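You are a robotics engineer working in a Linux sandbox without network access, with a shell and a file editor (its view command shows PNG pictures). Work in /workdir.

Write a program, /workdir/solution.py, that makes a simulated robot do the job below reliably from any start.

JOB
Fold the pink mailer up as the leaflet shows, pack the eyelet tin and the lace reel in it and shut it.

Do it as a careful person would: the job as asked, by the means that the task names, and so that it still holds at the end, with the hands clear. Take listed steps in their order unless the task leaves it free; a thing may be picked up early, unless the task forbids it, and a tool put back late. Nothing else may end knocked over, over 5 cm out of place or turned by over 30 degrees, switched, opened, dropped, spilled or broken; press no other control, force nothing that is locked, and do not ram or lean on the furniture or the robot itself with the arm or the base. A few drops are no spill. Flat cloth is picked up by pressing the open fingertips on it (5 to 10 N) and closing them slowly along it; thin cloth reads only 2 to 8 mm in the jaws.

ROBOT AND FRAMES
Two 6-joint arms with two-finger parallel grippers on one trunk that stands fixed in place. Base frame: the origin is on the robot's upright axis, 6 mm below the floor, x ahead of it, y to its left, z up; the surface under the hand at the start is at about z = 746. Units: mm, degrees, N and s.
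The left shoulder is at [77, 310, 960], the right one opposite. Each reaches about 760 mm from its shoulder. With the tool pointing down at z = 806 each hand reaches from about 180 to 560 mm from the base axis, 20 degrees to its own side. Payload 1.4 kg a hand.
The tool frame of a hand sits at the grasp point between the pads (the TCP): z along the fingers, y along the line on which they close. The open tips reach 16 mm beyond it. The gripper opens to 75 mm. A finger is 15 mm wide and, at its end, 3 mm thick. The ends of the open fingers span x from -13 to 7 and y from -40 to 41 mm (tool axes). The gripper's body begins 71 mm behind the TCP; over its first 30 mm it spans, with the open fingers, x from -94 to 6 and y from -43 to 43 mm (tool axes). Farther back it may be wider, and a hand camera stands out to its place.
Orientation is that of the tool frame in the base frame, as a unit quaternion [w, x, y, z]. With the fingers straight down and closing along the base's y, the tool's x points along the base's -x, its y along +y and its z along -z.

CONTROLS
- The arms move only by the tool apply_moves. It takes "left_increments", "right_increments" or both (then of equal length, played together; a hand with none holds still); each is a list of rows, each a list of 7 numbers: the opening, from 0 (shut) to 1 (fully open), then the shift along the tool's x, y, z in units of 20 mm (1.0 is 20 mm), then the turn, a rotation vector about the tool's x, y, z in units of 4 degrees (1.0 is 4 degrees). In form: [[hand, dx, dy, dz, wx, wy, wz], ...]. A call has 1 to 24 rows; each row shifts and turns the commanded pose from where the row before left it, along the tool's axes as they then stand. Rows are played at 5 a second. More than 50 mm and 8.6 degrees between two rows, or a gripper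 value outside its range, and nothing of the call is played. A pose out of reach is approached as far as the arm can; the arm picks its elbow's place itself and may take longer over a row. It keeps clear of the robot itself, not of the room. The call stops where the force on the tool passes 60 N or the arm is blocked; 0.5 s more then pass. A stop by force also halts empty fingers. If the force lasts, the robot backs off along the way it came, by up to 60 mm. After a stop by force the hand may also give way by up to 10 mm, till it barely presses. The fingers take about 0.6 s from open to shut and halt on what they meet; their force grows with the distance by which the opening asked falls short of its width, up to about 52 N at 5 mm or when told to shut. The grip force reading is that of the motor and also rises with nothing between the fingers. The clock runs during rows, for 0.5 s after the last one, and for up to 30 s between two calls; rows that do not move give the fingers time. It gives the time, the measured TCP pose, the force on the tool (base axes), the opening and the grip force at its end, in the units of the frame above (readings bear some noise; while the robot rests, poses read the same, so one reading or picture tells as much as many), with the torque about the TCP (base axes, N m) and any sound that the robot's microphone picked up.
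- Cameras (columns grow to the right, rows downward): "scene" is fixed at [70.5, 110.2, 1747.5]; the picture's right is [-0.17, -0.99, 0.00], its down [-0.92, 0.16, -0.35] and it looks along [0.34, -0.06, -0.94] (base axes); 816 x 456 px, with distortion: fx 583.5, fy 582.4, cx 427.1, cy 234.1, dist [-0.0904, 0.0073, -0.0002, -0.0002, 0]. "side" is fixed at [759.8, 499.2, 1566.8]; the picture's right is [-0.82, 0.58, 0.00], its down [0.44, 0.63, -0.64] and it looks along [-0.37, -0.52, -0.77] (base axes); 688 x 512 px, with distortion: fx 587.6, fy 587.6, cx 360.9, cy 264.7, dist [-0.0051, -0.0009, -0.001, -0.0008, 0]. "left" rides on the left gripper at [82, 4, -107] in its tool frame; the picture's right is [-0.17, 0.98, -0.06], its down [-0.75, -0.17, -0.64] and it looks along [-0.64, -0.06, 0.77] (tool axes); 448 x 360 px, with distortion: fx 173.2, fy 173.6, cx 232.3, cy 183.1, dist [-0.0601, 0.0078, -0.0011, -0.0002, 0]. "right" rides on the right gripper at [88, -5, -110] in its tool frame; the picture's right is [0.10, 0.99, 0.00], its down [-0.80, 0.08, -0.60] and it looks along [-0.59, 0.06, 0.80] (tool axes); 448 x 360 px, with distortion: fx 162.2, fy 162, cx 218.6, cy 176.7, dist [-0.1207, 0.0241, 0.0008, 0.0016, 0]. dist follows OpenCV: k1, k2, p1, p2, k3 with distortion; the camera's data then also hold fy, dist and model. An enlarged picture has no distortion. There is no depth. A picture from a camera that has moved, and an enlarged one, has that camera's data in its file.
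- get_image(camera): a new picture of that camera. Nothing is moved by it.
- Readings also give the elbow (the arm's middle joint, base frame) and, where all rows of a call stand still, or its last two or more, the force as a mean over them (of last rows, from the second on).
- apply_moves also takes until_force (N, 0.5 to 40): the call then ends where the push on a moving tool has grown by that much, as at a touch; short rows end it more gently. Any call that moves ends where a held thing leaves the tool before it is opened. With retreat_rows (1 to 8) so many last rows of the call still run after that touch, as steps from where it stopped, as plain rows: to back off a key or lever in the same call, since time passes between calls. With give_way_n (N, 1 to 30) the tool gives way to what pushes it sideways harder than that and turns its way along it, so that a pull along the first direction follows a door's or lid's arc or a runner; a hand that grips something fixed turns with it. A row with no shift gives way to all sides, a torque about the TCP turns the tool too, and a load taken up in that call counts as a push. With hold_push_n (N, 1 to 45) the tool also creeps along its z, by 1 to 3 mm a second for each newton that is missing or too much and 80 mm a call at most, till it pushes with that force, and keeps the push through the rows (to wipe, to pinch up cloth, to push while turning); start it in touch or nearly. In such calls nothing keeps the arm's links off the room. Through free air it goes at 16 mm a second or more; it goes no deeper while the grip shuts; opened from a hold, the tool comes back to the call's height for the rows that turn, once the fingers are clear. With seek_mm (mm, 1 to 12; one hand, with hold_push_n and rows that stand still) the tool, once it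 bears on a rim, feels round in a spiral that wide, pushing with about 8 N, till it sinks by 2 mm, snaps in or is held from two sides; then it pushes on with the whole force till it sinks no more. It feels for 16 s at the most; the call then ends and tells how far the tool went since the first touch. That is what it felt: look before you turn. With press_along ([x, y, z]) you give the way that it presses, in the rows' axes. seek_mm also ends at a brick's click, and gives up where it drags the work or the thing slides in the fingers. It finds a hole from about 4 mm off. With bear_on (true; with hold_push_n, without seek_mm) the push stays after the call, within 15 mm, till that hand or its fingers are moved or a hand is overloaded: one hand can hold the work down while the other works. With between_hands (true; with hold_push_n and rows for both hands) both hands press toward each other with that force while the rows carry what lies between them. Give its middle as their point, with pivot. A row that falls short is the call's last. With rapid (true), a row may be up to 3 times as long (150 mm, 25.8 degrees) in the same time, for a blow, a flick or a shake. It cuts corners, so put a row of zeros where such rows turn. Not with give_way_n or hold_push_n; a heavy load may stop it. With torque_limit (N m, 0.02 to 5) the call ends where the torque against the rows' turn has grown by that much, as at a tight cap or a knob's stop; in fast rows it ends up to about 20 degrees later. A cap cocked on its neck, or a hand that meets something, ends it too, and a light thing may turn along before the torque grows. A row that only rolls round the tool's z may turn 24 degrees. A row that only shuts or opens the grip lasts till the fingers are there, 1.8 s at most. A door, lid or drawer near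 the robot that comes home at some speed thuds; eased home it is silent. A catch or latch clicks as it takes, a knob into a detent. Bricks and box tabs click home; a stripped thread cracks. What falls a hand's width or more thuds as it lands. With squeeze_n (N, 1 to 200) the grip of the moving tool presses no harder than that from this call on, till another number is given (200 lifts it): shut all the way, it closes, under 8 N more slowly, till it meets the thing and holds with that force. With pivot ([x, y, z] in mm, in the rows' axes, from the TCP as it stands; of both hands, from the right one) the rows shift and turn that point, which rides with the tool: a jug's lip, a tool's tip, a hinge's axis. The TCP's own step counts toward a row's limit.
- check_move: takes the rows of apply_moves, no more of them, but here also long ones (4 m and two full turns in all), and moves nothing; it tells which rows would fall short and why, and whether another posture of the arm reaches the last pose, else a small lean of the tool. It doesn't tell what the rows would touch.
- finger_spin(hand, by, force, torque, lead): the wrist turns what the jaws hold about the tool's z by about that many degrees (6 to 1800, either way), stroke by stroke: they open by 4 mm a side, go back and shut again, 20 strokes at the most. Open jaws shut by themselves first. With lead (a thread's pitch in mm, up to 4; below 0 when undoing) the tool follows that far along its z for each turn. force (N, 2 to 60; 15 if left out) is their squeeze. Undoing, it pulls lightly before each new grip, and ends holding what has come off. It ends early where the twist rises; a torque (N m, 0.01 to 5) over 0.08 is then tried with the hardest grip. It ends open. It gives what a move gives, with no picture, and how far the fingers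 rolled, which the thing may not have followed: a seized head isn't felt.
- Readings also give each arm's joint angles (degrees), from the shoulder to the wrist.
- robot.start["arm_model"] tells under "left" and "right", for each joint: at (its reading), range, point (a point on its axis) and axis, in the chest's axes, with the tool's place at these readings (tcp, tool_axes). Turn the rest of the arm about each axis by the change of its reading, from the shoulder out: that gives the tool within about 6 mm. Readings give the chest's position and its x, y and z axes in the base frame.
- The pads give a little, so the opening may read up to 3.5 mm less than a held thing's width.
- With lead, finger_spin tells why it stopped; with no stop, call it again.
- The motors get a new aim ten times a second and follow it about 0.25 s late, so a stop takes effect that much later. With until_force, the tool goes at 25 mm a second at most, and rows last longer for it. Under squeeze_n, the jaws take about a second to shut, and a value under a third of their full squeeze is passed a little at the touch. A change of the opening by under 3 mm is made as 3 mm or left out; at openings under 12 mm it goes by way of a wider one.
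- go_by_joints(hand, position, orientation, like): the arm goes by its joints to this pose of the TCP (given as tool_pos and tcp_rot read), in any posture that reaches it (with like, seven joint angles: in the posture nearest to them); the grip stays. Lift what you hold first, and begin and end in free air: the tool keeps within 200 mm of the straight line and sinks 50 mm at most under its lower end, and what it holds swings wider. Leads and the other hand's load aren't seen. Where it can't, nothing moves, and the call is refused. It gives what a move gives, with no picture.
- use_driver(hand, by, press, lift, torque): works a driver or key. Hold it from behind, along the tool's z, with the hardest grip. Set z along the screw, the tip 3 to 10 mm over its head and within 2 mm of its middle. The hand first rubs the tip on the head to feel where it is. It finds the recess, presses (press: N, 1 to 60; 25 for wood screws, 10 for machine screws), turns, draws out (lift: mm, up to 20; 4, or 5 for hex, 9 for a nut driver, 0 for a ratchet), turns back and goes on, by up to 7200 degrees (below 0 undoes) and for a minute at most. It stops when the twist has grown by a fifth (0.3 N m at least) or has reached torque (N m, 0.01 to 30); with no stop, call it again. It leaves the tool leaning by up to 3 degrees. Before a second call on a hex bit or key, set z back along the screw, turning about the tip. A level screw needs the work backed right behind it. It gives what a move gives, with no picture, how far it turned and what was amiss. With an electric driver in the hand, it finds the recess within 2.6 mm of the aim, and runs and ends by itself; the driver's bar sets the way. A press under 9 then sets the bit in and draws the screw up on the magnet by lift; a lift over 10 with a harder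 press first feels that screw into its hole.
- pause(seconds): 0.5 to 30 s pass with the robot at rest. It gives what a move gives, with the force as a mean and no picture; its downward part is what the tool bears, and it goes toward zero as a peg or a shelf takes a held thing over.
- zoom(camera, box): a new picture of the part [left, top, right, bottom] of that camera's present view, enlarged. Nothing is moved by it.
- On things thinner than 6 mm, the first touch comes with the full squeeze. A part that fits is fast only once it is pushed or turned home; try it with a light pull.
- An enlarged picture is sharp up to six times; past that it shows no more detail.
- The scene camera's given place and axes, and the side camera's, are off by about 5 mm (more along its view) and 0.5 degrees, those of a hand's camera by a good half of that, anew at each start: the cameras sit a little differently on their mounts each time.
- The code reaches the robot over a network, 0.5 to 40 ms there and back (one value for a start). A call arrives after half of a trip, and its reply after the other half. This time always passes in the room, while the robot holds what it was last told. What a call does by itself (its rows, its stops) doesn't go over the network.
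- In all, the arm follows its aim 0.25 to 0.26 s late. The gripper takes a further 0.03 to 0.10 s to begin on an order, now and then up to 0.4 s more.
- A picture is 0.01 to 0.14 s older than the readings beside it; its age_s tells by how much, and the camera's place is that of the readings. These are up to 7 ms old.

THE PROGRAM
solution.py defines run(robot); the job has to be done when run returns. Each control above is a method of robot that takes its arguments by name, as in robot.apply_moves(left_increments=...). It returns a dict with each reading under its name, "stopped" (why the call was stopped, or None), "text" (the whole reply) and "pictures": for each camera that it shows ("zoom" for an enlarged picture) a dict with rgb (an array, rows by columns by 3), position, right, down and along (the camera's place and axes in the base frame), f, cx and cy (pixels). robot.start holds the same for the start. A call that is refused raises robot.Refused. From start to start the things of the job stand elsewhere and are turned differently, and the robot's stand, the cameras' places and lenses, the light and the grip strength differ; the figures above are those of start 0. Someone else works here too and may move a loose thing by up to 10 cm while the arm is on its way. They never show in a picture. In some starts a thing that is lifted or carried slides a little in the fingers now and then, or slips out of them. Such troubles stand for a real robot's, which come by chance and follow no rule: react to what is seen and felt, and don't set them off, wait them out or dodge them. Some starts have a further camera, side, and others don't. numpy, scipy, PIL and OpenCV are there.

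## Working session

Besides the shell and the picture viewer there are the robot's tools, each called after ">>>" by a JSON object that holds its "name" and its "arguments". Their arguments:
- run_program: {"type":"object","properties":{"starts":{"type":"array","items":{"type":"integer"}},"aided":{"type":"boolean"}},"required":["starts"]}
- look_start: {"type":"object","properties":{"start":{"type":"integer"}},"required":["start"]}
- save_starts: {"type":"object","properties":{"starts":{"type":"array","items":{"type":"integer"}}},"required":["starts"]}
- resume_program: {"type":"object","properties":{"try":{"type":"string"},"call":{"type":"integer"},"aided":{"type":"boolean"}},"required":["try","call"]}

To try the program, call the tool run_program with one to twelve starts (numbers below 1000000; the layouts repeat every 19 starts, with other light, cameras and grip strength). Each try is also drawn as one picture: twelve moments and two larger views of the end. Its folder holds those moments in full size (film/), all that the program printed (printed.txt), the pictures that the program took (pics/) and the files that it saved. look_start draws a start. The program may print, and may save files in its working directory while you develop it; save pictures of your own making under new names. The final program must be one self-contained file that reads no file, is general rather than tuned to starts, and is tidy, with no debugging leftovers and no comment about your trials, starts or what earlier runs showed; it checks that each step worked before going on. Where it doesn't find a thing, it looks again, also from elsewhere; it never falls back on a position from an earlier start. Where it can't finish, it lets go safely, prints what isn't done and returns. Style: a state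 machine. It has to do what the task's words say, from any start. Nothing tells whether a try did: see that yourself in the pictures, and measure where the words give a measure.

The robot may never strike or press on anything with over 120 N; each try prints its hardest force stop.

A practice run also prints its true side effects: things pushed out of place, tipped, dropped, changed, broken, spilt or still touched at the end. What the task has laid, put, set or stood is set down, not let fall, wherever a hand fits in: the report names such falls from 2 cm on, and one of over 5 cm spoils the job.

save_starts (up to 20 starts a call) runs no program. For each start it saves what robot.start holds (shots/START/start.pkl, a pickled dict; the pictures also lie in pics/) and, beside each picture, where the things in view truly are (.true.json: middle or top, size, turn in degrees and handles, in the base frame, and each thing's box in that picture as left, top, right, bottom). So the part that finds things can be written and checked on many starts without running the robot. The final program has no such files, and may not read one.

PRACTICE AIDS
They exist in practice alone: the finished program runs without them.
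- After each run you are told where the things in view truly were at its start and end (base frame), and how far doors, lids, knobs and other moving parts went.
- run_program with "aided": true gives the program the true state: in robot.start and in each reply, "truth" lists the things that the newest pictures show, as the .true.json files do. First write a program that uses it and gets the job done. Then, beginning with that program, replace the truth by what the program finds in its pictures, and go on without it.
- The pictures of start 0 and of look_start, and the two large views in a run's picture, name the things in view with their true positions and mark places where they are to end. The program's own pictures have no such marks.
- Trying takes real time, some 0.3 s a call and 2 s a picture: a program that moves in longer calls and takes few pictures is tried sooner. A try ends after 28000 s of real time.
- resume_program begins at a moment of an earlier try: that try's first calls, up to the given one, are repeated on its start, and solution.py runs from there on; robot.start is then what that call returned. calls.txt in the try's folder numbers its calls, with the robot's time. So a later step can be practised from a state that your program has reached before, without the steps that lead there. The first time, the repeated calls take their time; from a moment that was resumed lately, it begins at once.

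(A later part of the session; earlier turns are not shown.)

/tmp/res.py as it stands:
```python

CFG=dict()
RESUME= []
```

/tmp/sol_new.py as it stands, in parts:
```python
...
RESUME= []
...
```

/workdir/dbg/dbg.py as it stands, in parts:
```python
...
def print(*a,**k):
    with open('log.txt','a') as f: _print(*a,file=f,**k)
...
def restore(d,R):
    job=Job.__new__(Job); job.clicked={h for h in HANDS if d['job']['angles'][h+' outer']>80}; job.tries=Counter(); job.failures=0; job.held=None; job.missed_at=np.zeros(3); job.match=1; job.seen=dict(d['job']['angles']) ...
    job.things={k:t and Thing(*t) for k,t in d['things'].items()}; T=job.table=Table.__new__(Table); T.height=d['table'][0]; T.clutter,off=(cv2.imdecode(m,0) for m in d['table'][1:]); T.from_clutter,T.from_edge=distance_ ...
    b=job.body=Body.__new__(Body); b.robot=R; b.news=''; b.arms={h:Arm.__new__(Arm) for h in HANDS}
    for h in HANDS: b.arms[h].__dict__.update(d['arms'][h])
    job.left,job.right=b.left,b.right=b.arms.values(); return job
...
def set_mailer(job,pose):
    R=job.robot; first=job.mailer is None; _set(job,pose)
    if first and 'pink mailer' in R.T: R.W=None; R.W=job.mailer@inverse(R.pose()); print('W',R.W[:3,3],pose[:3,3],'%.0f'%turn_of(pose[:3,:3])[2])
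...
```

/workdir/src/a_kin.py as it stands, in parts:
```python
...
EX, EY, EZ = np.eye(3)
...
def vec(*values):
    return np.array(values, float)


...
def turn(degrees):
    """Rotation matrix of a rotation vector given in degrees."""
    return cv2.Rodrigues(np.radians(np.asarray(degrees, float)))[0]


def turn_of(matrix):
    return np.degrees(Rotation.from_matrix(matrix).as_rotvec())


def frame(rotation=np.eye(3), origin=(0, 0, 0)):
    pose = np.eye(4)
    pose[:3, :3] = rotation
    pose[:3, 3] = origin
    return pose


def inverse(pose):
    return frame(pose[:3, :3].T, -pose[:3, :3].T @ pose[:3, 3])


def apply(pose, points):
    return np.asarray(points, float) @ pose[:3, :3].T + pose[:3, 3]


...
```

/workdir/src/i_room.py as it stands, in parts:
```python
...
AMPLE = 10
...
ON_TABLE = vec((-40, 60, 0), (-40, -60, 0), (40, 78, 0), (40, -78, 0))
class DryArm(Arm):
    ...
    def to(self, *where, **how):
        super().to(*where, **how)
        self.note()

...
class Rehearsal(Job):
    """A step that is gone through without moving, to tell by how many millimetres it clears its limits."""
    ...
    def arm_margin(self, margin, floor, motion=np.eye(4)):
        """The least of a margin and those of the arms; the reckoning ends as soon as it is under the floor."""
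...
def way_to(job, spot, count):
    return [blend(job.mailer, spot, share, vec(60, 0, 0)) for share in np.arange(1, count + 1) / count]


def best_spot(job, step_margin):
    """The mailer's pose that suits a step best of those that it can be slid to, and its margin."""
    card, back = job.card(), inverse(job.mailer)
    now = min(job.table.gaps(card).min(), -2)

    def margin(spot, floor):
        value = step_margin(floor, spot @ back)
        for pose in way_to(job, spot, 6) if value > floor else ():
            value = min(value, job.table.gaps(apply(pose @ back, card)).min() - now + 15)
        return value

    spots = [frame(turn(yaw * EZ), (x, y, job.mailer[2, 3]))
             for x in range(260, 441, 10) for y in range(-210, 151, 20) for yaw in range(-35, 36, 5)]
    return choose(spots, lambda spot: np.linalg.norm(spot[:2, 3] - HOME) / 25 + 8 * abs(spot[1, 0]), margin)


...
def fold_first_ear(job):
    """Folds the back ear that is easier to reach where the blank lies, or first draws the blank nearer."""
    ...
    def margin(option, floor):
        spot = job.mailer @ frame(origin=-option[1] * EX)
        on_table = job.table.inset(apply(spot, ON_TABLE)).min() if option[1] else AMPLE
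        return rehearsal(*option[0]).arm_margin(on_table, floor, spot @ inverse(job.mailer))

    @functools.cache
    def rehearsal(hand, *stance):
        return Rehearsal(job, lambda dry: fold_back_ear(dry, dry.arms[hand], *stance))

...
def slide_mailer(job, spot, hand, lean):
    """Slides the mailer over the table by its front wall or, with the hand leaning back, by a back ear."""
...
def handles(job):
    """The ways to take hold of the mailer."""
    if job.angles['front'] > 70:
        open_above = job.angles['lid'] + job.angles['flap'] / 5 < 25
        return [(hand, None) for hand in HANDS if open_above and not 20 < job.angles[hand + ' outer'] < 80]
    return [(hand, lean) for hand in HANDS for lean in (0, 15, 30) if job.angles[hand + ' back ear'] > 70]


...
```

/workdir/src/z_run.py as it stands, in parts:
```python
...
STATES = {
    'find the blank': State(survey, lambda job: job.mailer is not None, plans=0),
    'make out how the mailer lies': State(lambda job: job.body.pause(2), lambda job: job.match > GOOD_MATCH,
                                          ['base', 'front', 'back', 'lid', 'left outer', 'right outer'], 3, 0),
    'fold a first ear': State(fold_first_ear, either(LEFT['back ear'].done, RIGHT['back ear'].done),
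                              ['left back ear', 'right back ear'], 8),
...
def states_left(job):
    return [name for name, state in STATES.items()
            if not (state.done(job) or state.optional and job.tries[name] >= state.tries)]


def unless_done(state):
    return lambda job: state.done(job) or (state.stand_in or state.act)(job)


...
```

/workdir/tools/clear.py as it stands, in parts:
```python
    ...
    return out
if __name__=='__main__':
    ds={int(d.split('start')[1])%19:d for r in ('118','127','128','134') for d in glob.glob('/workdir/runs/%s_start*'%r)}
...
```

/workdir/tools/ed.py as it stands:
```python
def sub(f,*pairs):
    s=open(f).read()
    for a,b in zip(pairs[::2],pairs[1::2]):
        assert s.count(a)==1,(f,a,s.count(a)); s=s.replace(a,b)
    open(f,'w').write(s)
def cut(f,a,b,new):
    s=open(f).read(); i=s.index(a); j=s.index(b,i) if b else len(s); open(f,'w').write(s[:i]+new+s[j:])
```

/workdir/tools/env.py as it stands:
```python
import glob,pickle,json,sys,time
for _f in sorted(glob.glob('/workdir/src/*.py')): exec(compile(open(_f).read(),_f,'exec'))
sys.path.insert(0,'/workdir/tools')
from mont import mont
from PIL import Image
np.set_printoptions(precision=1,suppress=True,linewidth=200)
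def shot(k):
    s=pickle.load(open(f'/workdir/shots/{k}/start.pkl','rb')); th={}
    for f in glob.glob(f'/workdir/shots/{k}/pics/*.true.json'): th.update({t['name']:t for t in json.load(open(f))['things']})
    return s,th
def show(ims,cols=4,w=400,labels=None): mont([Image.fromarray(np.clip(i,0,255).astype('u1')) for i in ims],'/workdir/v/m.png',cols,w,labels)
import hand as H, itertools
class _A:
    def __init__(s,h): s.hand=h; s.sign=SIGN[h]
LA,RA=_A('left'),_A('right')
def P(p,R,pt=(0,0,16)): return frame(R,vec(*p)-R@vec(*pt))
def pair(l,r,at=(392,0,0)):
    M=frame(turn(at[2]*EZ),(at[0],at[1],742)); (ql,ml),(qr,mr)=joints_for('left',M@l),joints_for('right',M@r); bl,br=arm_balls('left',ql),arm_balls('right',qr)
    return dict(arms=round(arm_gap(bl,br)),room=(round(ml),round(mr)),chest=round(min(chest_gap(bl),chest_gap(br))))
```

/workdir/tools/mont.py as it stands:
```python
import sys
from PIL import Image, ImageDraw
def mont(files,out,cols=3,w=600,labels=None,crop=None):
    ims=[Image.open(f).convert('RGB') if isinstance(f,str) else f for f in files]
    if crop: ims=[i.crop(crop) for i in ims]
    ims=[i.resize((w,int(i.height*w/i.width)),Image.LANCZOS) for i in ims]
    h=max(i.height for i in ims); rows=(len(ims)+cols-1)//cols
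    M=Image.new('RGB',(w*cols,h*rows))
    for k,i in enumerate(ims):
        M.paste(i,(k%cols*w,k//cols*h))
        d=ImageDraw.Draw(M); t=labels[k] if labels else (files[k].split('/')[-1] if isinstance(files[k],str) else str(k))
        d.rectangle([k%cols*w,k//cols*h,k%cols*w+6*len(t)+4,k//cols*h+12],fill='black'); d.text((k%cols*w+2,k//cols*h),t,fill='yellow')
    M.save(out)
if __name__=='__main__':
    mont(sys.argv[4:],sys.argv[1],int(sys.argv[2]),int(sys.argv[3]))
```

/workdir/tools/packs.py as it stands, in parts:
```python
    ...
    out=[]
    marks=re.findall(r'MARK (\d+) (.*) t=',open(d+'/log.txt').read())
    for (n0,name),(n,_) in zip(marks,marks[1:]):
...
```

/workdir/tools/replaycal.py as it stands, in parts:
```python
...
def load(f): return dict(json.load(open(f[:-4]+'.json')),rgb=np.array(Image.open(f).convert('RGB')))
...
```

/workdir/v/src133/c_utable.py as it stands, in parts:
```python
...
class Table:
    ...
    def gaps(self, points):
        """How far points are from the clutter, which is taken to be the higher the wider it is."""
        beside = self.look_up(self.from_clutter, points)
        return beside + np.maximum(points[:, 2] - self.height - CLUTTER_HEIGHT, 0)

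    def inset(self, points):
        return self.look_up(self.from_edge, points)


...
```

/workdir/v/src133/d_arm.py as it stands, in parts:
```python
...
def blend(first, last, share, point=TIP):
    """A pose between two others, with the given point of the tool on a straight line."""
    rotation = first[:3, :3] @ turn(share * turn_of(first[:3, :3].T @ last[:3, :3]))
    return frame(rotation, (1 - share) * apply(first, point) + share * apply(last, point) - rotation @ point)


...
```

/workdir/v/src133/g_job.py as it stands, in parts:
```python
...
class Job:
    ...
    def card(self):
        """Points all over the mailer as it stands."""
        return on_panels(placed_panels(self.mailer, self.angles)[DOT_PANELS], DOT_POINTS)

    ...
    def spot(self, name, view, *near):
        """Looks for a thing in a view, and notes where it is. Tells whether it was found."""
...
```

```bash
cd /workdir; nproc; grep -n "def blend" -A8 src/*.py; grep -n "def card" -A8 src/g_job.py; grep -n "def restore" -A28 dbg/dbg.py; cat > tools/ways.py <<'E'
exec(open('/workdir/tools/env.py').read())
CFG={}; RESUME=[]; _p=print; _c=choose
exec(open('/workdir/dbg/dbg.py').read()); print=_p; choose=_c
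class RR: T={}; W=None
def fmt(m): return '(%.0f,%.0f,%.0f)'%(*m[:2,3],turn_of(m[:3,:3])[2])
for d in sorted(sum((glob.glob('/workdir/runs/%s_start*'%r) for r in ('118','127','128','134','141')),[]),key=lambda d:int(d.split('start')[1])%19):
    marks=[pickle.load(open(f,'rb')) for f in sorted(glob.glob(d+'/mark_*.pkl'))]; out='%2d %s'%(int(d.split('start')[1])%19,d.split('/')[-1])
    for m,n in zip(marks,marks[1:]):
        if m['name'] in('shift the mailer','fold a first ear'):
            job=restore(m,RR()); spot=n['job']['mailer']; card=job.card(); back=inverse(job.mailer)
            if np.linalg.norm(spot[:3,3]-job.mailer[:3,3])<15: continue
            g=[job.table.gaps(apply(p@back,card)).min() for p in [job.mailer]+way_to(job,spot,16)]
            if min(g)<-3: out+=' | %s %s>%s %.0f,%.0f,%.0f'%('P' if 'ear' in m['name'] else 'S',fmt(job.mailer),fmt(spot),g[0],min(g),g[-1])
    print(out)
E
python3 tools/ways.py
```

```text
2
src/d_arm.py:23:def blend(first, last, share, point=TIP):
src/d_arm.py-24-    """A pose between two others, with the given point of the tool on a straight line."""
src/d_arm.py-25-    rotation = first[:3, :3] @ turn(share * turn_of(first[:3, :3].T @ last[:3, :3]))
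src/d_arm.py-26-    return frame(rotation, (1 - share) * apply(first, point) + share * apply(last, point) - rotation @ point)
src/d_arm.py-27-
src/d_arm.py-28-
src/d_arm.py-29-def rows_between(first, last, millimetres, degrees):
src/d_arm.py-30-    step = inverse(first) @ last
src/d_arm.py-31-    return int(np.ceil(max(np.linalg.norm(step[:3, 3]) / millimetres, np.linalg.norm(turn_of(step[:3, :3])) / degrees)))
31:    def card(self):
32-        """Points all over the mailer as it stands."""
33-        return on_panels(placed_panels(self.mailer, self.angles)[DOT_PANELS], DOT_POINTS)
34-
35-    def loose_things(self):
36-        return {name: thing for name, thing in self.things.items() if thing and name not in self.packed}
37-
38-    def place_of(self, name):
39-        if not self.things[name]:
96:def restore(d,R):
97-    job=Job.__new__(Job); job.clicked={h for h in HANDS if d['job']['angles'][h+' outer']>80}; job.tries=Counter(); job.failures=0; job.held=None; job.missed_at=np.zeros(3); job.match=1; job.seen=dict(d['job']['angles']); job.__dict__.update(d['job']); job.robot=R; R.__dict__.update(d['R']); job.overview=fat(d['overview']); R.side=fat(d['side'])
98-    job.things={k:t and Thing(*t) for k,t in d['things'].items()}; T=job.table=Table.__new__(Table); T.height=d['table'][0]; T.clutter,off=(cv2.imdecode(m,0) for m in d['table'][1:]); T.from_clutter,T.from_edge=distance_from(T.clutter),distance_from(off)
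99-    b=job.body=Body.__new__(Body); b.robot=R; b.news=''; b.arms={h:Arm.__new__(Arm) for h in HANDS}
100-    for h in HANDS: b.arms[h].__dict__.update(d['arms'][h])
101-    job.left,job.right=b.left,b.right=b.arms.values(); return job
102-class Stop(BaseException): pass
103-def hit(name,keys): return any(k in name for k in keys)
104-_perform=perform
105-def perform(job,name,*a):
106-    R=job.robot; mark(job,name)
107-    if hit(name,CFG.get('stop',())): raise Stop
108-    R.trace=CFG.get('cams',('own',)) if hit(name,CFG.get('trace',())) else ()
109-    _perform(job,name,*a)
110-    if hit(name,CFG.get('once',())): mark(job,'end'); raise Stop
111-_let_go=let_go
112-def let_go(job):
113-    print('TROUBLE',job.left.width,job.right.width,[(f.name,f.line[:70]) for f in traceback.extract_tb(sys.exc_info()[2])[1:] if f.name not in('to','add','by','play','<lambda>')]); _let_go(job)
114-_set=Job.set_mailer
115-def set_mailer(job,pose):
116-    R=job.robot; first=job.mailer is None; _set(job,pose)
117-    if first and 'pink mailer' in R.T: R.W=None; R.W=job.mailer@inverse(R.pose()); print('W',R.W[:3,3],pose[:3,3],'%.0f'%turn_of(pose[:3,:3])[2])
118-Job.set_mailer=set_mailer
119-def run(robot):
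120-    global JOB
121-    R=Count(robot)
122-    if RESUME:
123-        job=restore(min(map(pickle.loads,RESUME),key=lambda d:sum(abs(d['arms'][h]['read']-reading(robot.start,h)).sum() for h in HANDS)),R)
124-    else:
 0 118_start133
 0 128_start209
 1 118_start39
 1 127_start191 | S (263,53,-3)>(339,-66,-5) 9,-16,-4
 2 118_start40 | S (393,-138,-7)>(354,-54,-0) 14,-5,-5 | S (354,-52,-0)>(398,-71,-10) -4,-4,12
 2 128_start211 | S (378,-135,-7)>(359,-55,5) 10,-8,-4 | S (360,-55,4)>(390,-75,-15) -4,-8,14
 3 118_start41 | S (372,-74,-0)>(361,-33,4) -8,-11,7
 3 127_start193 | S (365,-95,-1)>(351,-31,-0) 9,-8,-7 | S (352,-30,-1)>(371,-111,-5) -8,-8,10
 4 118_start42 | P (441,-16,9)>(384,-26,9) 10,-8,-5 | S (384,-26,9)>(359,-9,-5) -5,-8,-4 | S (359,-10,-5)>(419,-129,-20) -4,-8,6 | S (418,-131,-21)>(438,-33,5) 7,-6,5
 4 127_start194
 5 127_start195
 5 128_start195
 5 128_start214 | S (236,113,0)>(340,-49,0) 9,-8,17
 5 141_start252 | S (231,118,0)>(330,-50,5) 10,-7,9
 6 127_start196
 6 141_start253 | S (430,-25,1)>(391,-28,0) -12,-12,19
 7 127_start197
 7 141_start254 | S (265,-80,-38)>(300,-90,15) 9,-6,-1
 8 118_start46 | S (366,138,21)>(343,-27,1) 27,-5,10 | S (351,-27,1)>(412,30,-9) 3,-13,-1 | S (410,29,-9)>(353,-10,1) -3,-10,1 | S (381,-23,-11)>(410,49,-5) 10,-7,20
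 8 128_start217 | S (386,138,21)>(359,-31,0) 7,-5,9 | S (361,-29,0)>(432,29,-10) 7,-11,-3 | S (433,29,-9)>(382,-10,-5) -3,-10,4
 8 141_start255 | S (359,137,20)>(332,-29,0) 25,-5,8 | S (346,-30,1)>(328,-26,0) -8,-8,12 | S (328,-28,-1)>(400,30,-9) 15,-6,0 | S (401,30,-9)>(382,-29,-15) -1,-8,4
 9 118_start66
 9 127_start199
 9 141_start256
10 127_start200
10 128_start219
10 128_start200
10 141_start257
11 127_start201
11 141_start258
12 127_start202
12 134_start240
12 141_start259
13 118_start51
13 127_start203 | S (406,-19,-3)>(393,8,-6) -10,-10,18
13 141_start260
14 118_start52
14 128_start223 | S (332,65,-7)>(349,-46,0) 9,-3,15
14 141_start261
15 127_start205 | S (437,27,-51)>(340,-36,-5) 15,-8,63
15 128_start224
15 141_start262 | P (428,37,-51)>(395,77,-50) 9,-10,-10 | S (395,77,-50)>(342,-50,0) -10,-30,-4 | S (342,-50,0)>(340,7,-25) -4,-7,-2 | S (352,24,-35)>(397,-48,0) 4,-7,-6 | S (397,-49,0)>(427,-31,0) -7,-8,6 | S (427,-18,4)>(378,-10,0) 11,-4,6
16 118_start54
16 128_start225
16 141_start263
17 118_start55
17 128_start226
18 118_start75
18 128_start227
```

```bash
cd /workdir; rm -rf v/src141; cp -r src v/src141; cat tools/env.py; cat tools/ed.py; cat mk.sh; grep -n "way_to" src/*.py; sed -n 30,140p src/d_arm.py
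```

```text
import glob,pickle,json,sys,time
for _f in sorted(glob.glob('/workdir/src/*.py')): exec(compile(open(_f).read(),_f,'exec'))
sys.path.insert(0,'/workdir/tools')
from mont import mont
from PIL import Image
np.set_printoptions(precision=1,suppress=True,linewidth=200)
def shot(k):
    s=pickle.load(open(f'/workdir/shots/{k}/start.pkl','rb')); th={}
    for f in glob.glob(f'/workdir/shots/{k}/pics/*.true.json'): th.update({t['name']:t for t in json.load(open(f))['things']})
    return s,th
def show(ims,cols=4,w=400,labels=None): mont([Image.fromarray(np.clip(i,0,255).astype('u1')) for i in ims],'/workdir/v/m.png',cols,w,labels)
import hand as H, itertools
class _A:
    def __init__(s,h): s.hand=h; s.sign=SIGN[h]
LA,RA=_A('left'),_A('right')
def P(p,R,pt=(0,0,16)): return frame(R,vec(*p)-R@vec(*pt))
def pair(l,r,at=(392,0,0)):
    M=frame(turn(at[2]*EZ),(at[0],at[1],742)); (ql,ml),(qr,mr)=joints_for('left',M@l),joints_for('right',M@r); bl,br=arm_balls('left',ql),arm_balls('right',qr)
    return dict(arms=round(arm_gap(bl,br)),room=(round(ml),round(mr)),chest=round(min(chest_gap(bl),chest_gap(br))))
def sub(f,*pairs):
    s=open(f).read()
    for a,b in zip(pairs[::2],pairs[1::2]):
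        assert s.count(a)==1,(f,a,s.count(a)); s=s.replace(a,b)
    open(f,'w').write(s)
def cut(f,a,b,new):
    s=open(f).read(); i=s.index(a); j=s.index(b,i) if b else len(s); open(f,'w').write(s[:i]+new+s[j:])
# usage: mk.sh "<cfg dict>" [mark.pkl] [extra.py]
cd /workdir; python3 - "$1" "$2" > /tmp/res.py <<'PY'
import sys
print('\nCFG=dict(%s)'%sys.argv[1]); print('RESUME=',[open(f if 'pkl' in f else 'runs/%s_start%s/mark_%03d.pkl'%(*f.split(':')[:2],int(f.split(':')[2])),'rb').read() for f in sys.argv[2].split()])
PY
cat src/*.py /tmp/res.py dbg/dbg.py $3 > solution.py; [ "$N" = 0 ] || python3 tools/mock2.py 2>&1 | grep -v '\^\^' | tail -${N:-25}; date
src/i_room.py:128:def way_to(job, spot, count):
src/i_room.py:139:        for pose in way_to(job, spot, 6) if value > floor else ():
src/i_room.py:158:    for pose in way_to(job, spot, 4):
src/i_room.py:200:    for pose in way_to(job, spot, 4):
src/z_run.py:108:    zone = np.vstack([apply(spot @ back, rehearsal.low_points()), *(apply(pose @ back, low) for pose in way_to(job, spot, 8))])
    step = inverse(first) @ last
    return int(np.ceil(max(np.linalg.norm(step[:3, 3]) / millimetres, np.linalg.norm(turn_of(step[:3, :3])) / degrees)))


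def joint_torques(places, axes, point, force):
    return (np.cross(point - places, force) * axes).sum(1) / 1000


def weight_torques(hand, q):
    pose, places, axes = chain(hand, q)
    middles = [*(places[1:4] + places[2:5]) / 2, places[4], apply(pose, (-44, 0, -90))]
    return sum(joint_torques(places, axes, middle, -9.81 * mass * EZ) * (np.arange(6) <= link)
               for link, (middle, mass) in enumerate(zip(middles, LINK_MASSES), 1))


def error_causes(hand, q, lag=np.zeros(6)):
    """What parts the true joint angles from their readings: offset, sag, play under weight, play when driven."""
    weight = weight_torques(hand, q)
    return np.array([np.ones(6), weight, np.tanh(weight / 0.05), np.tanh(lag / 0.1)])


class Arm:
    """One arm, its calibration and the moves that are queued for it."""

    def __init__(self, hand, start):
        self.hand, self.sign = hand, SIGN[hand]
        self.errors, self.stand = np.zeros((4, 6)), np.eye(4)
        self.read = self.commanded = self.aim = self.goal = reading(start, hand)
        self.mount = inverse(self.read) @ camera_pose(start['pictures'][hand])
        self.width = self.grip = min(start[hand + '_gripper_width'], 75)
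        self.q, self.lead = joints_for(hand, self.read)[0], np.zeros(6)
        self.work, self.point, self.force = np.eye(4), TIP, NO_FORCE
        self.queue = []

    def joints(self):
        """The joint readings and the causes of their errors."""
        q = joints_for(self.hand, self.read)[0]
        return q, error_causes(self.hand, q, joints_for(self.hand, self.commanded)[0] - q)

    def pose(self):
        q, causes = self.joints()
        return self.stand @ chain(self.hand, q + (self.errors * causes).sum(0))[0]

    def place(self):
        """Where the tool's working point is, in the frame of the work."""
        return apply(inverse(self.work) @ self.pose(), self.point)

    def lag(self):
        return apply(inverse(self.work) @ self.goal, self.point) - self.place()

    def joints_at(self, pose):
        """Joint angles for a pose, and how far they and their readings stay inside their limits."""
        q, room = joints_for(self.hand, inverse(self.stand) @ pose)
        return q, min(room, *(q - self.errors[0] - JOINT_LOW), *(JOINT_HIGH - q + self.errors[0]))

    def holds(self, least, most):
        return least < self.width < most

    def balls(self, q):
        middles, radii = arm_balls(self.hand, q)
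        return apply(self.stand, middles), radii

    def joints_near(self, pose):
        """Joint angles for a pose; at the end of its reach the hand leans a little toward the shoulder."""
        tip = apply(pose, self.point)
        axis = unit(np.cross(tip - (60, 300 * self.sign, 0), EZ))
        for lean in np.arange(0, 12, 0.5):
            q, room = self.joints_at(about(tip, lean * axis) @ pose)
            if room > 0:
                return q
        raise Trouble(f'the {self.hand} arm does not reach')

    def to(self, place=None, rotation=None, point=None, grip=None, force=NO_FORCE, pace=25, swing=7, rows=1):
        """Queues a straight move of the working point in the frame of the work, pushing with a force at its end."""
        self.point = self.point if point is None else vec(*point)
        self.grip = self.grip if grip is None else grip
        now = inverse(self.work) @ self.goal
        place = apply(now, self.point) if place is None else vec(*place)
        rotation = now[:3, :3] if rotation is None else rotation
        first, last = self.goal, self.work @ frame(rotation, place - rotation @ self.point)
        before, after = self.force, self.work[:3, :3] @ vec(*force)
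        count = max(rows, rows_between(first, last, pace, swing))
        for share in np.arange(1, count + 1) / count:
            self.add(blend(first, last, share, self.point), before + share * (after - before), pace >= 40 and share < 1)

    def by(self, shift, **how):
        self.to(apply(inverse(self.work) @ self.goal, self.point) + shift, **how)

    def read_joints(self, q):
        """What the joints read where they truly have these angles, and the torques of the arm's weight."""
        causes = error_causes(self.hand, q)
        return q - (self.errors * causes).sum(0), causes[1]

    def yielding(self, q, point, force):
        """How far the soft joints give way when a point of the tool pushes with a force."""
        pose, places, axes = chain(self.hand, q)
        return np.degrees(joint_torques(places, axes, apply(pose, point), force) / STIFFNESS)

    def add(self, goal, force, on_the_way):
        """Queues the command under which the arm comes to a pose and pushes there. A mere way may bend round the chest."""
        q, weight = self.read_joints(self.joints_near(goal))
        friction = FRICTION + 0.055 * abs(weight)
        self.lead = np.clip(self.lead + 8 * (q - self.q), -friction, friction)
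        for share in (1, 0.8, 0.6, 0.3, 0):
            aim = q + self.lead + self.yielding(q, self.point, force * (share, share, 1)) - DROOP * weight
            aim = np.clip(aim, JOINT_LOW + 0.5, JOINT_HIGH - 0.5)
            if chest_gap(arm_balls(self.hand, aim, self.grip)) > CHEST_ROOM:
                self.goal, self.force, self.q = goal, force, q
                self.queue.append((chain(self.hand, aim)[0], self.grip, q))
                return
        if not on_the_way:
```

```bash
cd /workdir; python3 - <<'E'
exec(open('tools/ed.py').read())
cut('src/i_room.py','def way_to(job, spot, count):','    spots = [frame(turn(yaw * EZ)','''def way_to(job, spot):
    """The poses through which the mailer best slides to a spot, turning all along, late or early, and their margin."""
    def poses(powers):
        for share in np.arange(1, 7) / 6:
            shifted, turned = (blend(job.mailer, spot, share ** power, middle) for power in powers)
            yield frame(origin=apply(shifted, middle) - apply(turned, middle)) @ turned

    def margin(powers, _):
        return min(job.table.gaps(apply(pose @ back, card)).min() for pose in poses(powers)) - now + 5

    card, back, middle = job.card(), inverse(job.mailer), vec(60, 0, 0)
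    now = min(job.table.gaps(card).min(), -2)
    best, value = choose(((1, 1), (1, 3), (3, 1)), max, margin)
    return list(poses(best)), value


def best_spot(job, step_margin):
    """The mailer's pose that suits a step best of those that it can be slid to, and its margin."""
    def margin(spot, floor):
        value = step_margin(floor, spot @ back)
        return min(value, way_to(job, spot)[1] + 10) if value > floor else value

    back = inverse(job.mailer)
''')
sub('src/i_room.py','''    for pose in way_to(job, spot, 4):
        job.set_mailer(pose)
        for arm in arms:''','''    for pose in way_to(job, spot)[0][1::2]:
        job.set_mailer(pose)
        for arm in arms:''','''    for pose in way_to(job, spot, 4):
        job.set_mailer(pose)
        arm.to(apply''','''    for pose in way_to(job, spot)[0]:
        job.set_mailer(pose)
        arm.to(apply''','''        on_table = job.table.inset(apply(spot, ON_TABLE)).min() if option[1] else AMPLE
        return rehearsal(*option[0]).arm_margin(on_table, floor, spot @ inverse(job.mailer))
''','''        return rehearsal(*option[0]).arm_margin(room(option[1]), floor, spot @ inverse(job.mailer))

    @functools.cache
    def room(pull):
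        spot = job.mailer @ frame(origin=-pull * EX)
        return min(job.table.inset(apply(spot, ON_TABLE)).min(), way_to(job, spot)[1]) if pull else AMPLE
''')
sub('src/z_run.py','way_to(job, spot, 8))','way_to(job, spot)[0])')
E
cat > tools/ways.py <<'E'
exec(open('/workdir/tools/env.py').read())
CFG={}; RESUME=[]; _p=print; _c=choose
exec(open('/workdir/dbg/dbg.py').read()); print=_p; choose=_c
class RR: T={}; W=None
def fmt(m): return '(%.0f,%.0f,%.0f)'%(*m[:2,3],turn_of(m[:3,:3])[2])
for d in sorted(sum((glob.glob('/workdir/runs/%s_start*'%r) for r in ('118','127','128','134','141')),[]),key=lambda d:int(d.split('start')[1])%19):
    marks=[pickle.load(open(f,'rb')) for f in sorted(glob.glob(d+'/mark_*.pkl'))]; out=''
    for m,n in zip(marks,marks[1:]):
        if m['name'] in('shift the mailer','fold a first ear'):
            job=restore(m,RR()); spot=n['job']['mailer']; card=job.card(); back=inverse(job.mailer)
            if np.linalg.norm(spot[:3,3]-job.mailer[:3,3])<15: continue
            G=lambda P:[job.table.gaps(apply(p@back,card)).min() for p in P]
            g=G([blend(job.mailer,spot,s,vec(60,0,0)) for s in np.linspace(0,1,19)]); W=[job.mailer]+way_to(job,spot)[0]
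            h=G([blend(a,b,s,vec(60,0,0)) for a,b in zip(W,W[1:]) for s in (0,1/3,2/3,1)])
            if min(g)<min(-3,g[0]-2,g[-1]-2) or min(h)<min(g)-1: out+=' | %s>%s %.0f,%.0f>%.0f,%.0f'%(fmt(job.mailer),fmt(spot),g[0],min(g),min(h),g[-1])
    if out: print('%2d %s'%(int(d.split('start')[1])%19,d.split('/')[-1]),out)
E
python3 tools/ways.py
cat > tools/first.py <<'E'
exec(open('/workdir/tools/env.py').read())
CFG={}; RESUME=[]; _p=print; _c=choose
exec(open('/workdir/dbg/dbg.py').read()); print=_p
import multiprocessing as mp
class RR: T={}; W=None
class Done(Exception): pass
def choose(options,cost,margin):
    if sys._getframe(1).f_code.co_name!='fold_first_ear': return _c(options,cost,margin)
    options=list(options); out='%s m%.0f'%_c(options,cost,margin)
    if _c(options,cost,margin)[0][1] or _c(options,cost,margin)[1]<5:
        for p in sorted({o[1] for o in options}): out+=' | %s:%.0f'%(p,_c([o for o in options if o[1]==p],cost,margin)[1])
    raise Done(out)
def one(d):
    marks=[pickle.load(open(f,'rb')) for f in sorted(glob.glob(d+'/mark_*.pkl'))]
    m=[m for m in marks if m['name']=='fold a first ear'][0]; job=restore(m,RR())
    old=[l for l in open(d+'/log.txt') if 'choose fold_first' in l][0].split('ear ')[1].strip()
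    try: fold_first_ear(job)
    except Done as e: return ('%2d %s was %s now %s'%(int(d.split('start')[1])%19,d.split('_start')[-1],old,e)).replace("'",'').replace(', ',',')
if __name__=='__main__':
    ds=sorted(sum((glob.glob('/workdir/runs/%s_start*'%r) for r in ('118','127','128','134','141')),[]),key=lambda d:int(d.split('start')[1])%19)
    ds=[d for d in ds if not [l for l in open(d+'/log.txt') if 'choose fold_first' in l][0].count('), 0) m=10')]
    with mp.Pool(2) as p: print('\n'.join(p.map(one,ds)))
E
timeout 500 python3 tools/first.py
```

```text
 1 127_start191  | (263,53,-3)>(339,-66,-5) 9,-14>-13,-4
 2 128_start211  | (378,-135,-7)>(359,-55,5) 10,-8>-8,-4 | (360,-55,4)>(390,-75,-15) -4,-8>-8,14
 3 118_start41  | (372,-74,-0)>(361,-33,4) -8,-11>-11,7
 4 118_start42  | (441,-16,9)>(384,-26,9) 10,-8>-8,-5 | (384,-26,9)>(359,-9,-5) -5,-8>-8,-4 | (359,-10,-5)>(419,-129,-20) -4,-8>-8,6 | (418,-131,-21)>(438,-33,5) 7,-6>-6,5
 5 128_start195  | (240,113,0)>(331,-70,11) 12,-3>-3,10
 5 128_start214  | (236,113,0)>(340,-49,0) 9,-7>-7,17
 5 141_start252  | (231,118,0)>(330,-50,5) 10,-8>-6,9
 7 127_start197  | (266,-91,-38)>(299,-71,15) 38,-2>-4,5
 7 141_start254  | (265,-80,-38)>(300,-90,15) 9,-6>-4,-1
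 8 118_start46  | (366,138,21)>(343,-27,1) 27,-5>6,10 | (351,-27,1)>(412,30,-9) 3,-12>-8,-1 | (410,29,-9)>(353,-10,1) -3,-10>-3,1 | (381,-23,-11)>(410,49,-5) 10,-7>1,20
 8 128_start217  | (386,138,21)>(359,-31,0) 7,-5>5,9 | (361,-29,0)>(432,29,-10) 7,-11>-8,-3 | (433,29,-9)>(382,-10,-5) -3,-10>-7,4
 8 141_start255  | (359,137,20)>(332,-29,0) 25,-5>4,8 | (328,-28,-1)>(400,30,-9) 15,-6>-3,0 | (401,30,-9)>(382,-29,-15) -1,-8>-2,4
14 128_start223  | (332,65,-7)>(349,-46,0) 9,-3>-3,15
15 127_start205  | (437,27,-51)>(340,-36,-5) 15,-5>-1,63
15 141_start262  | (395,77,-50)>(342,-50,0) -10,-31>-10,-4 | (342,-50,0)>(340,7,-25) -4,-8>-8,-2 | (427,-18,4)>(378,-10,0) 11,-4>-2,6
 4 42 was ((left,(40,65),0,0),60) m=10 4s now ((left,(40,65),0,0),60) m2 | 0:-32 | 40:-1 | 60:2 | 80:-1 | 100:-21 | 130:-50
 4 194 was ((left,(40,65),0,0),60) m=9 4s now ((left,(40,65),0,0),60) m9 | 0:-32 | 40:-2 | 60:9 | 80:5 | 100:-17 | 130:-47
 7 197 was ((right,(40,65),0,-10),0) m=7 2s now ((right,(40,65),0,-10),0) m7
 7 254 was ((right,(40,65),0,-10),0) m=7 2s now ((right,(40,65),0,-10),0) m7
10 200 was ((left,(40,65),0,0),100) m=10 4s now ((left,(40,65),0,0),100) m10 | 0:-44 | 40:-32 | 60:-7 | 80:6 | 100:10 | 130:10
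10 219 was ((left,(40,65),0,0),100) m=10 5s now ((left,(40,65),0,0),100) m10 | 0:-42 | 40:-32 | 60:-6 | 80:8 | 100:10 | 130:10
10 200 was ((left,(40,65),0,0),100) m=10 5s now ((left,(40,65),0,0),100) m10 | 0:-43 | 40:-32 | 60:-7 | 80:7 | 100:10 | 130:10
10 257 was ((left,(40,65),0,0),100) m=10 6s now ((left,(40,65),0,0),100) m10 | 0:-43 | 40:-32 | 60:-7 | 80:7 | 100:10 | 130:10
11 201 was ((right,(40,65),0,0),40) m=10 3s now ((right,(40,65),0,0),40) m10 | 0:-2 | 40:10 | 60:10 | 80:10 | 100:10 | 130:10
11 258 was ((right,(40,65),0,0),40) m=10 3s now ((right,(40,65),0,0),40) m10 | 0:-3 | 40:10 | 60:10 | 80:10 | 100:10 | 130:10
15 205 was ((right,(40,65),50,0),0) m=9 1s now ((right,(40,65),50,0),0) m9
15 224 was ((right,(40,65),50,0),0) m=8 1s now ((right,(40,65),50,0),0) m8
15 262 was ((right,(40,65),25,0),60) m=10 4s now ((right,(20,50),25,0),40) m10 | 0:1 | 40:10 | 60:-8 | 80:-26 | 100:-37 | 130:-45
16 54 was ((left,(40,65),0,0),60) m=10 4s now ((left,(40,65),0,0),60) m10 | 0:-32 | 40:4 | 60:10 | 80:10 | 100:6 | 130:-25
16 225 was ((left,(40,65),0,0),60) m=10 3s now ((left,(40,65),0,0),60) m10 | 0:-32 | 40:5 | 60:10 | 80:10 | 100:6 | 130:-25
16 263 was ((left,(40,65),0,0),60) m=10 3s now ((left,(40,65),0,0),60) m10 | 0:-25 | 40:5 | 60:10 | 80:10 | 100:6 | 130:-26
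```

```bash
cd /workdir; time (Q=1 N=6 timeout 550 sh mk.sh "" ""); cp v/solution_133.py solution.py
```

```text
  choose way_to (1, 1) m=10 0s
  choose shift_mailer ('left', None) m=10 0s
  choose way_to (1, 1) m=10 0s
end
left: [] 
mock time 802
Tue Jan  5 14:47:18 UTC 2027
real	0m32.561s
user	0m32.448s
sys	0m0.111s
```

```bash
cd /workdir; cat > tools/plans.py <<'E'
exec(open('/workdir/tools/env.py').read())
CFG={}; RESUME=[]; _p=print; _c=choose
exec(open('/workdir/dbg/dbg.py').read()); print=_p; choose=_c
import multiprocessing as mp
class RR: T={}; W=None
def fmt(m): return '(%.0f,%.0f,%.0f)'%(*m[:2,3],turn_of(m[:3,:3])[2])
def one(d):
    marks=[pickle.load(open(f,'rb')) for f in sorted(glob.glob(d+'/mark_*.pkl'))]; out=d.split('/')[-1]
    for m,n in zip(marks,marks[1:]):
        if m['name']!='shift the mailer': continue
        job=restore(m,RR()); job.failures=0; left=[x for x in states_left(job)]; st=STATES[left[0]]; t=time.time()
        r=Rehearsal(job,*(unless_done(STATES[l]) for l in left[:st.plans] for _ in range(2) if STATES[l].plans)); spot,mm=best_spot(job,r.margin); t=time.time()-t
        h=choose(handles(job),lambda h:(h[1] or 0)/15,lambda h,f:Rehearsal(job,lambda dry:slide_mailer(dry,spot,*h)).arm_margin(AMPLE,f))
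        out+=' | %s>%s m%.0f h%.0f %.0fs'%(fmt(n['job']['mailer']),fmt(spot),mm,h[1],t)
    return out
if __name__=='__main__':
    with mp.Pool(2) as p: print('\n'.join(p.map(one,['/workdir/runs/'+a for a in sys.argv[1:]])))
E
timeout 550 python3 tools/plans.py 141_start262 141_start255 141_start254 141_start252
```

```text
141_start262 | (342,-50,0)>(340,10,-25) m1 h10 3s | (340,7,-25)>(340,10,-25) m2 h10 3s | (342,28,-35)>(340,30,-35) m8 h10 2s | (397,-48,0)>(400,-50,0) m-3 h10 3s | (427,-31,0)>(430,-30,0) m10 h10 0s | (439,-108,-20)>(440,-110,-20) m10 h10 1s | (437,-35,5)>(440,-30,5) m10 h10 0s | (378,-10,0)>(380,-10,0) m9 h10 0s | (376,-6,-10)>(380,-10,-10) m10 h10 1s
141_start255 | (332,-29,0)>(330,-30,0) m10 h10 2s | (328,-26,0)>(330,-30,0) m10 h10 1s | (400,30,-9)>(400,30,-10) m-0 h10 7s | (382,-29,-15)>(380,-30,-15) m10 h10 1s | (380,-32,-15)>(380,-30,-15) m10 h10 1s | (409,-29,-25)>(400,50,0) m10 h10 1s | (335,12,1)>(340,10,0) m10 h10 0s | (387,-30,0)>(390,-30,0) m10 h10 0s
141_start254 | (300,-90,15)>(300,-90,15) m3 h10 5s | (343,-49,0)>(340,-50,0) m10 h10 0s | (312,-66,25)>(310,-70,25) m10 h10 1s | (370,-28,0)>(370,-30,0) m10 h10 0s | (404,-84,6)>(400,-90,5) m7 h10 3s | (411,-68,-6)>(410,-70,-5) m4 h10 5s | (399,-29,-0)>(400,-30,0) m10 h10 0s | (388,-25,5)>(390,-30,5) m10 h10 0s | (372,-27,1)>(370,-30,0) m10 h10 0s
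141_start252 | (330,-50,5)>(340,-30,0) m9 h10 1s | (423,-32,1)>(420,-30,0) m10 h10 1s | (392,-30,-1)>(390,-30,0) m10 h10 0s | (411,-31,-0)>(410,-30,0) m10 h10 0s | (378,-27,0)>(380,-30,0) m10 h10 0s
```

```bash
cd /workdir; cat src/*.py > solution.py; python3 -c "import ast,solution; print('ok')"; cp solution.py v/solution_142.py; rm -rf v/src142; cp -r src v/src142; awk 'length>130' solution.py | wc -l; sed -n '/^def way_to/,/^def pull_blank/p;/^def fold_first_ear/,/^def slide_mailer/p' solution.py
```

```text
ok
0
def way_to(job, spot):
    """The poses through which the mailer best slides to a spot, turning all along, late or early, and their margin."""
    def poses(powers):
        for share in np.arange(1, 7) / 6:
            shifted, turned = (blend(job.mailer, spot, share ** power, middle) for power in powers)
            yield frame(origin=apply(shifted, middle) - apply(turned, middle)) @ turned

    def margin(powers, _):
        return min(job.table.gaps(apply(pose @ back, card)).min() for pose in poses(powers)) - now + 5

    card, back, middle = job.card(), inverse(job.mailer), vec(60, 0, 0)
    now = min(job.table.gaps(card).min(), -2)
    best, value = choose(((1, 1), (1, 3), (3, 1)), max, margin)
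    return list(poses(best)), value


def best_spot(job, step_margin):
    """The mailer's pose that suits a step best of those that it can be slid to, and its margin."""
    def margin(spot, floor):
        value = step_margin(floor, spot @ back)
        return min(value, way_to(job, spot)[1] + 10) if value > floor else value

    back = inverse(job.mailer)
    spots = [frame(turn(yaw * EZ), (x, y, job.mailer[2, 3]))
             for x in range(260, 441, 10) for y in range(-210, 151, 20) for yaw in range(-35, 36, 5)]
    return choose(spots, lambda spot: np.linalg.norm(spot[:2, 3] - HOME) / 25 + 8 * abs(spot[1, 0]), margin)


def pull_blank(job, spot):
def fold_first_ear(job):
    """Folds the back ear that is easier to reach where the blank lies, or first draws the blank nearer."""
    def cost(option):
        (_, hold, heading, back), pull = option
        return abs(hold[0] - 45) / 12 + abs(heading) / 20 + abs(back) / 4 + (pull and 5 + pull / 30)

    def margin(option, floor):
        spot = job.mailer @ frame(origin=-option[1] * EX)
        return rehearsal(*option[0]).arm_margin(room(option[1]), floor, spot @ inverse(job.mailer))

    @functools.cache
    def room(pull):
        spot = job.mailer @ frame(origin=-pull * EX)
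        return min(job.table.inset(apply(spot, ON_TABLE)).min(), way_to(job, spot)[1]) if pull else AMPLE

    @functools.cache
    def rehearsal(hand, *stance):
        return Rehearsal(job, lambda dry: fold_back_ear(dry, dry.arms[hand], *stance))

    stances = itertools.product(HANDS, ((0, 50), (20, 50), (40, 65), (80, 60)), (0, -25, 25, -50, 50), (0, -10, 12))
    ((hand, *stance), pull), _ = choose(itertools.product(stances, (0, 40, 60, 80, 100, 130)), cost, margin)
    if pull:
        pull_blank(job, job.mailer @ frame(origin=-pull * EX))
    else:
        fold_back_ear(job, job.body.arms[hand], *stance)


def slide_mailer(job, spot, hand, lean):
```

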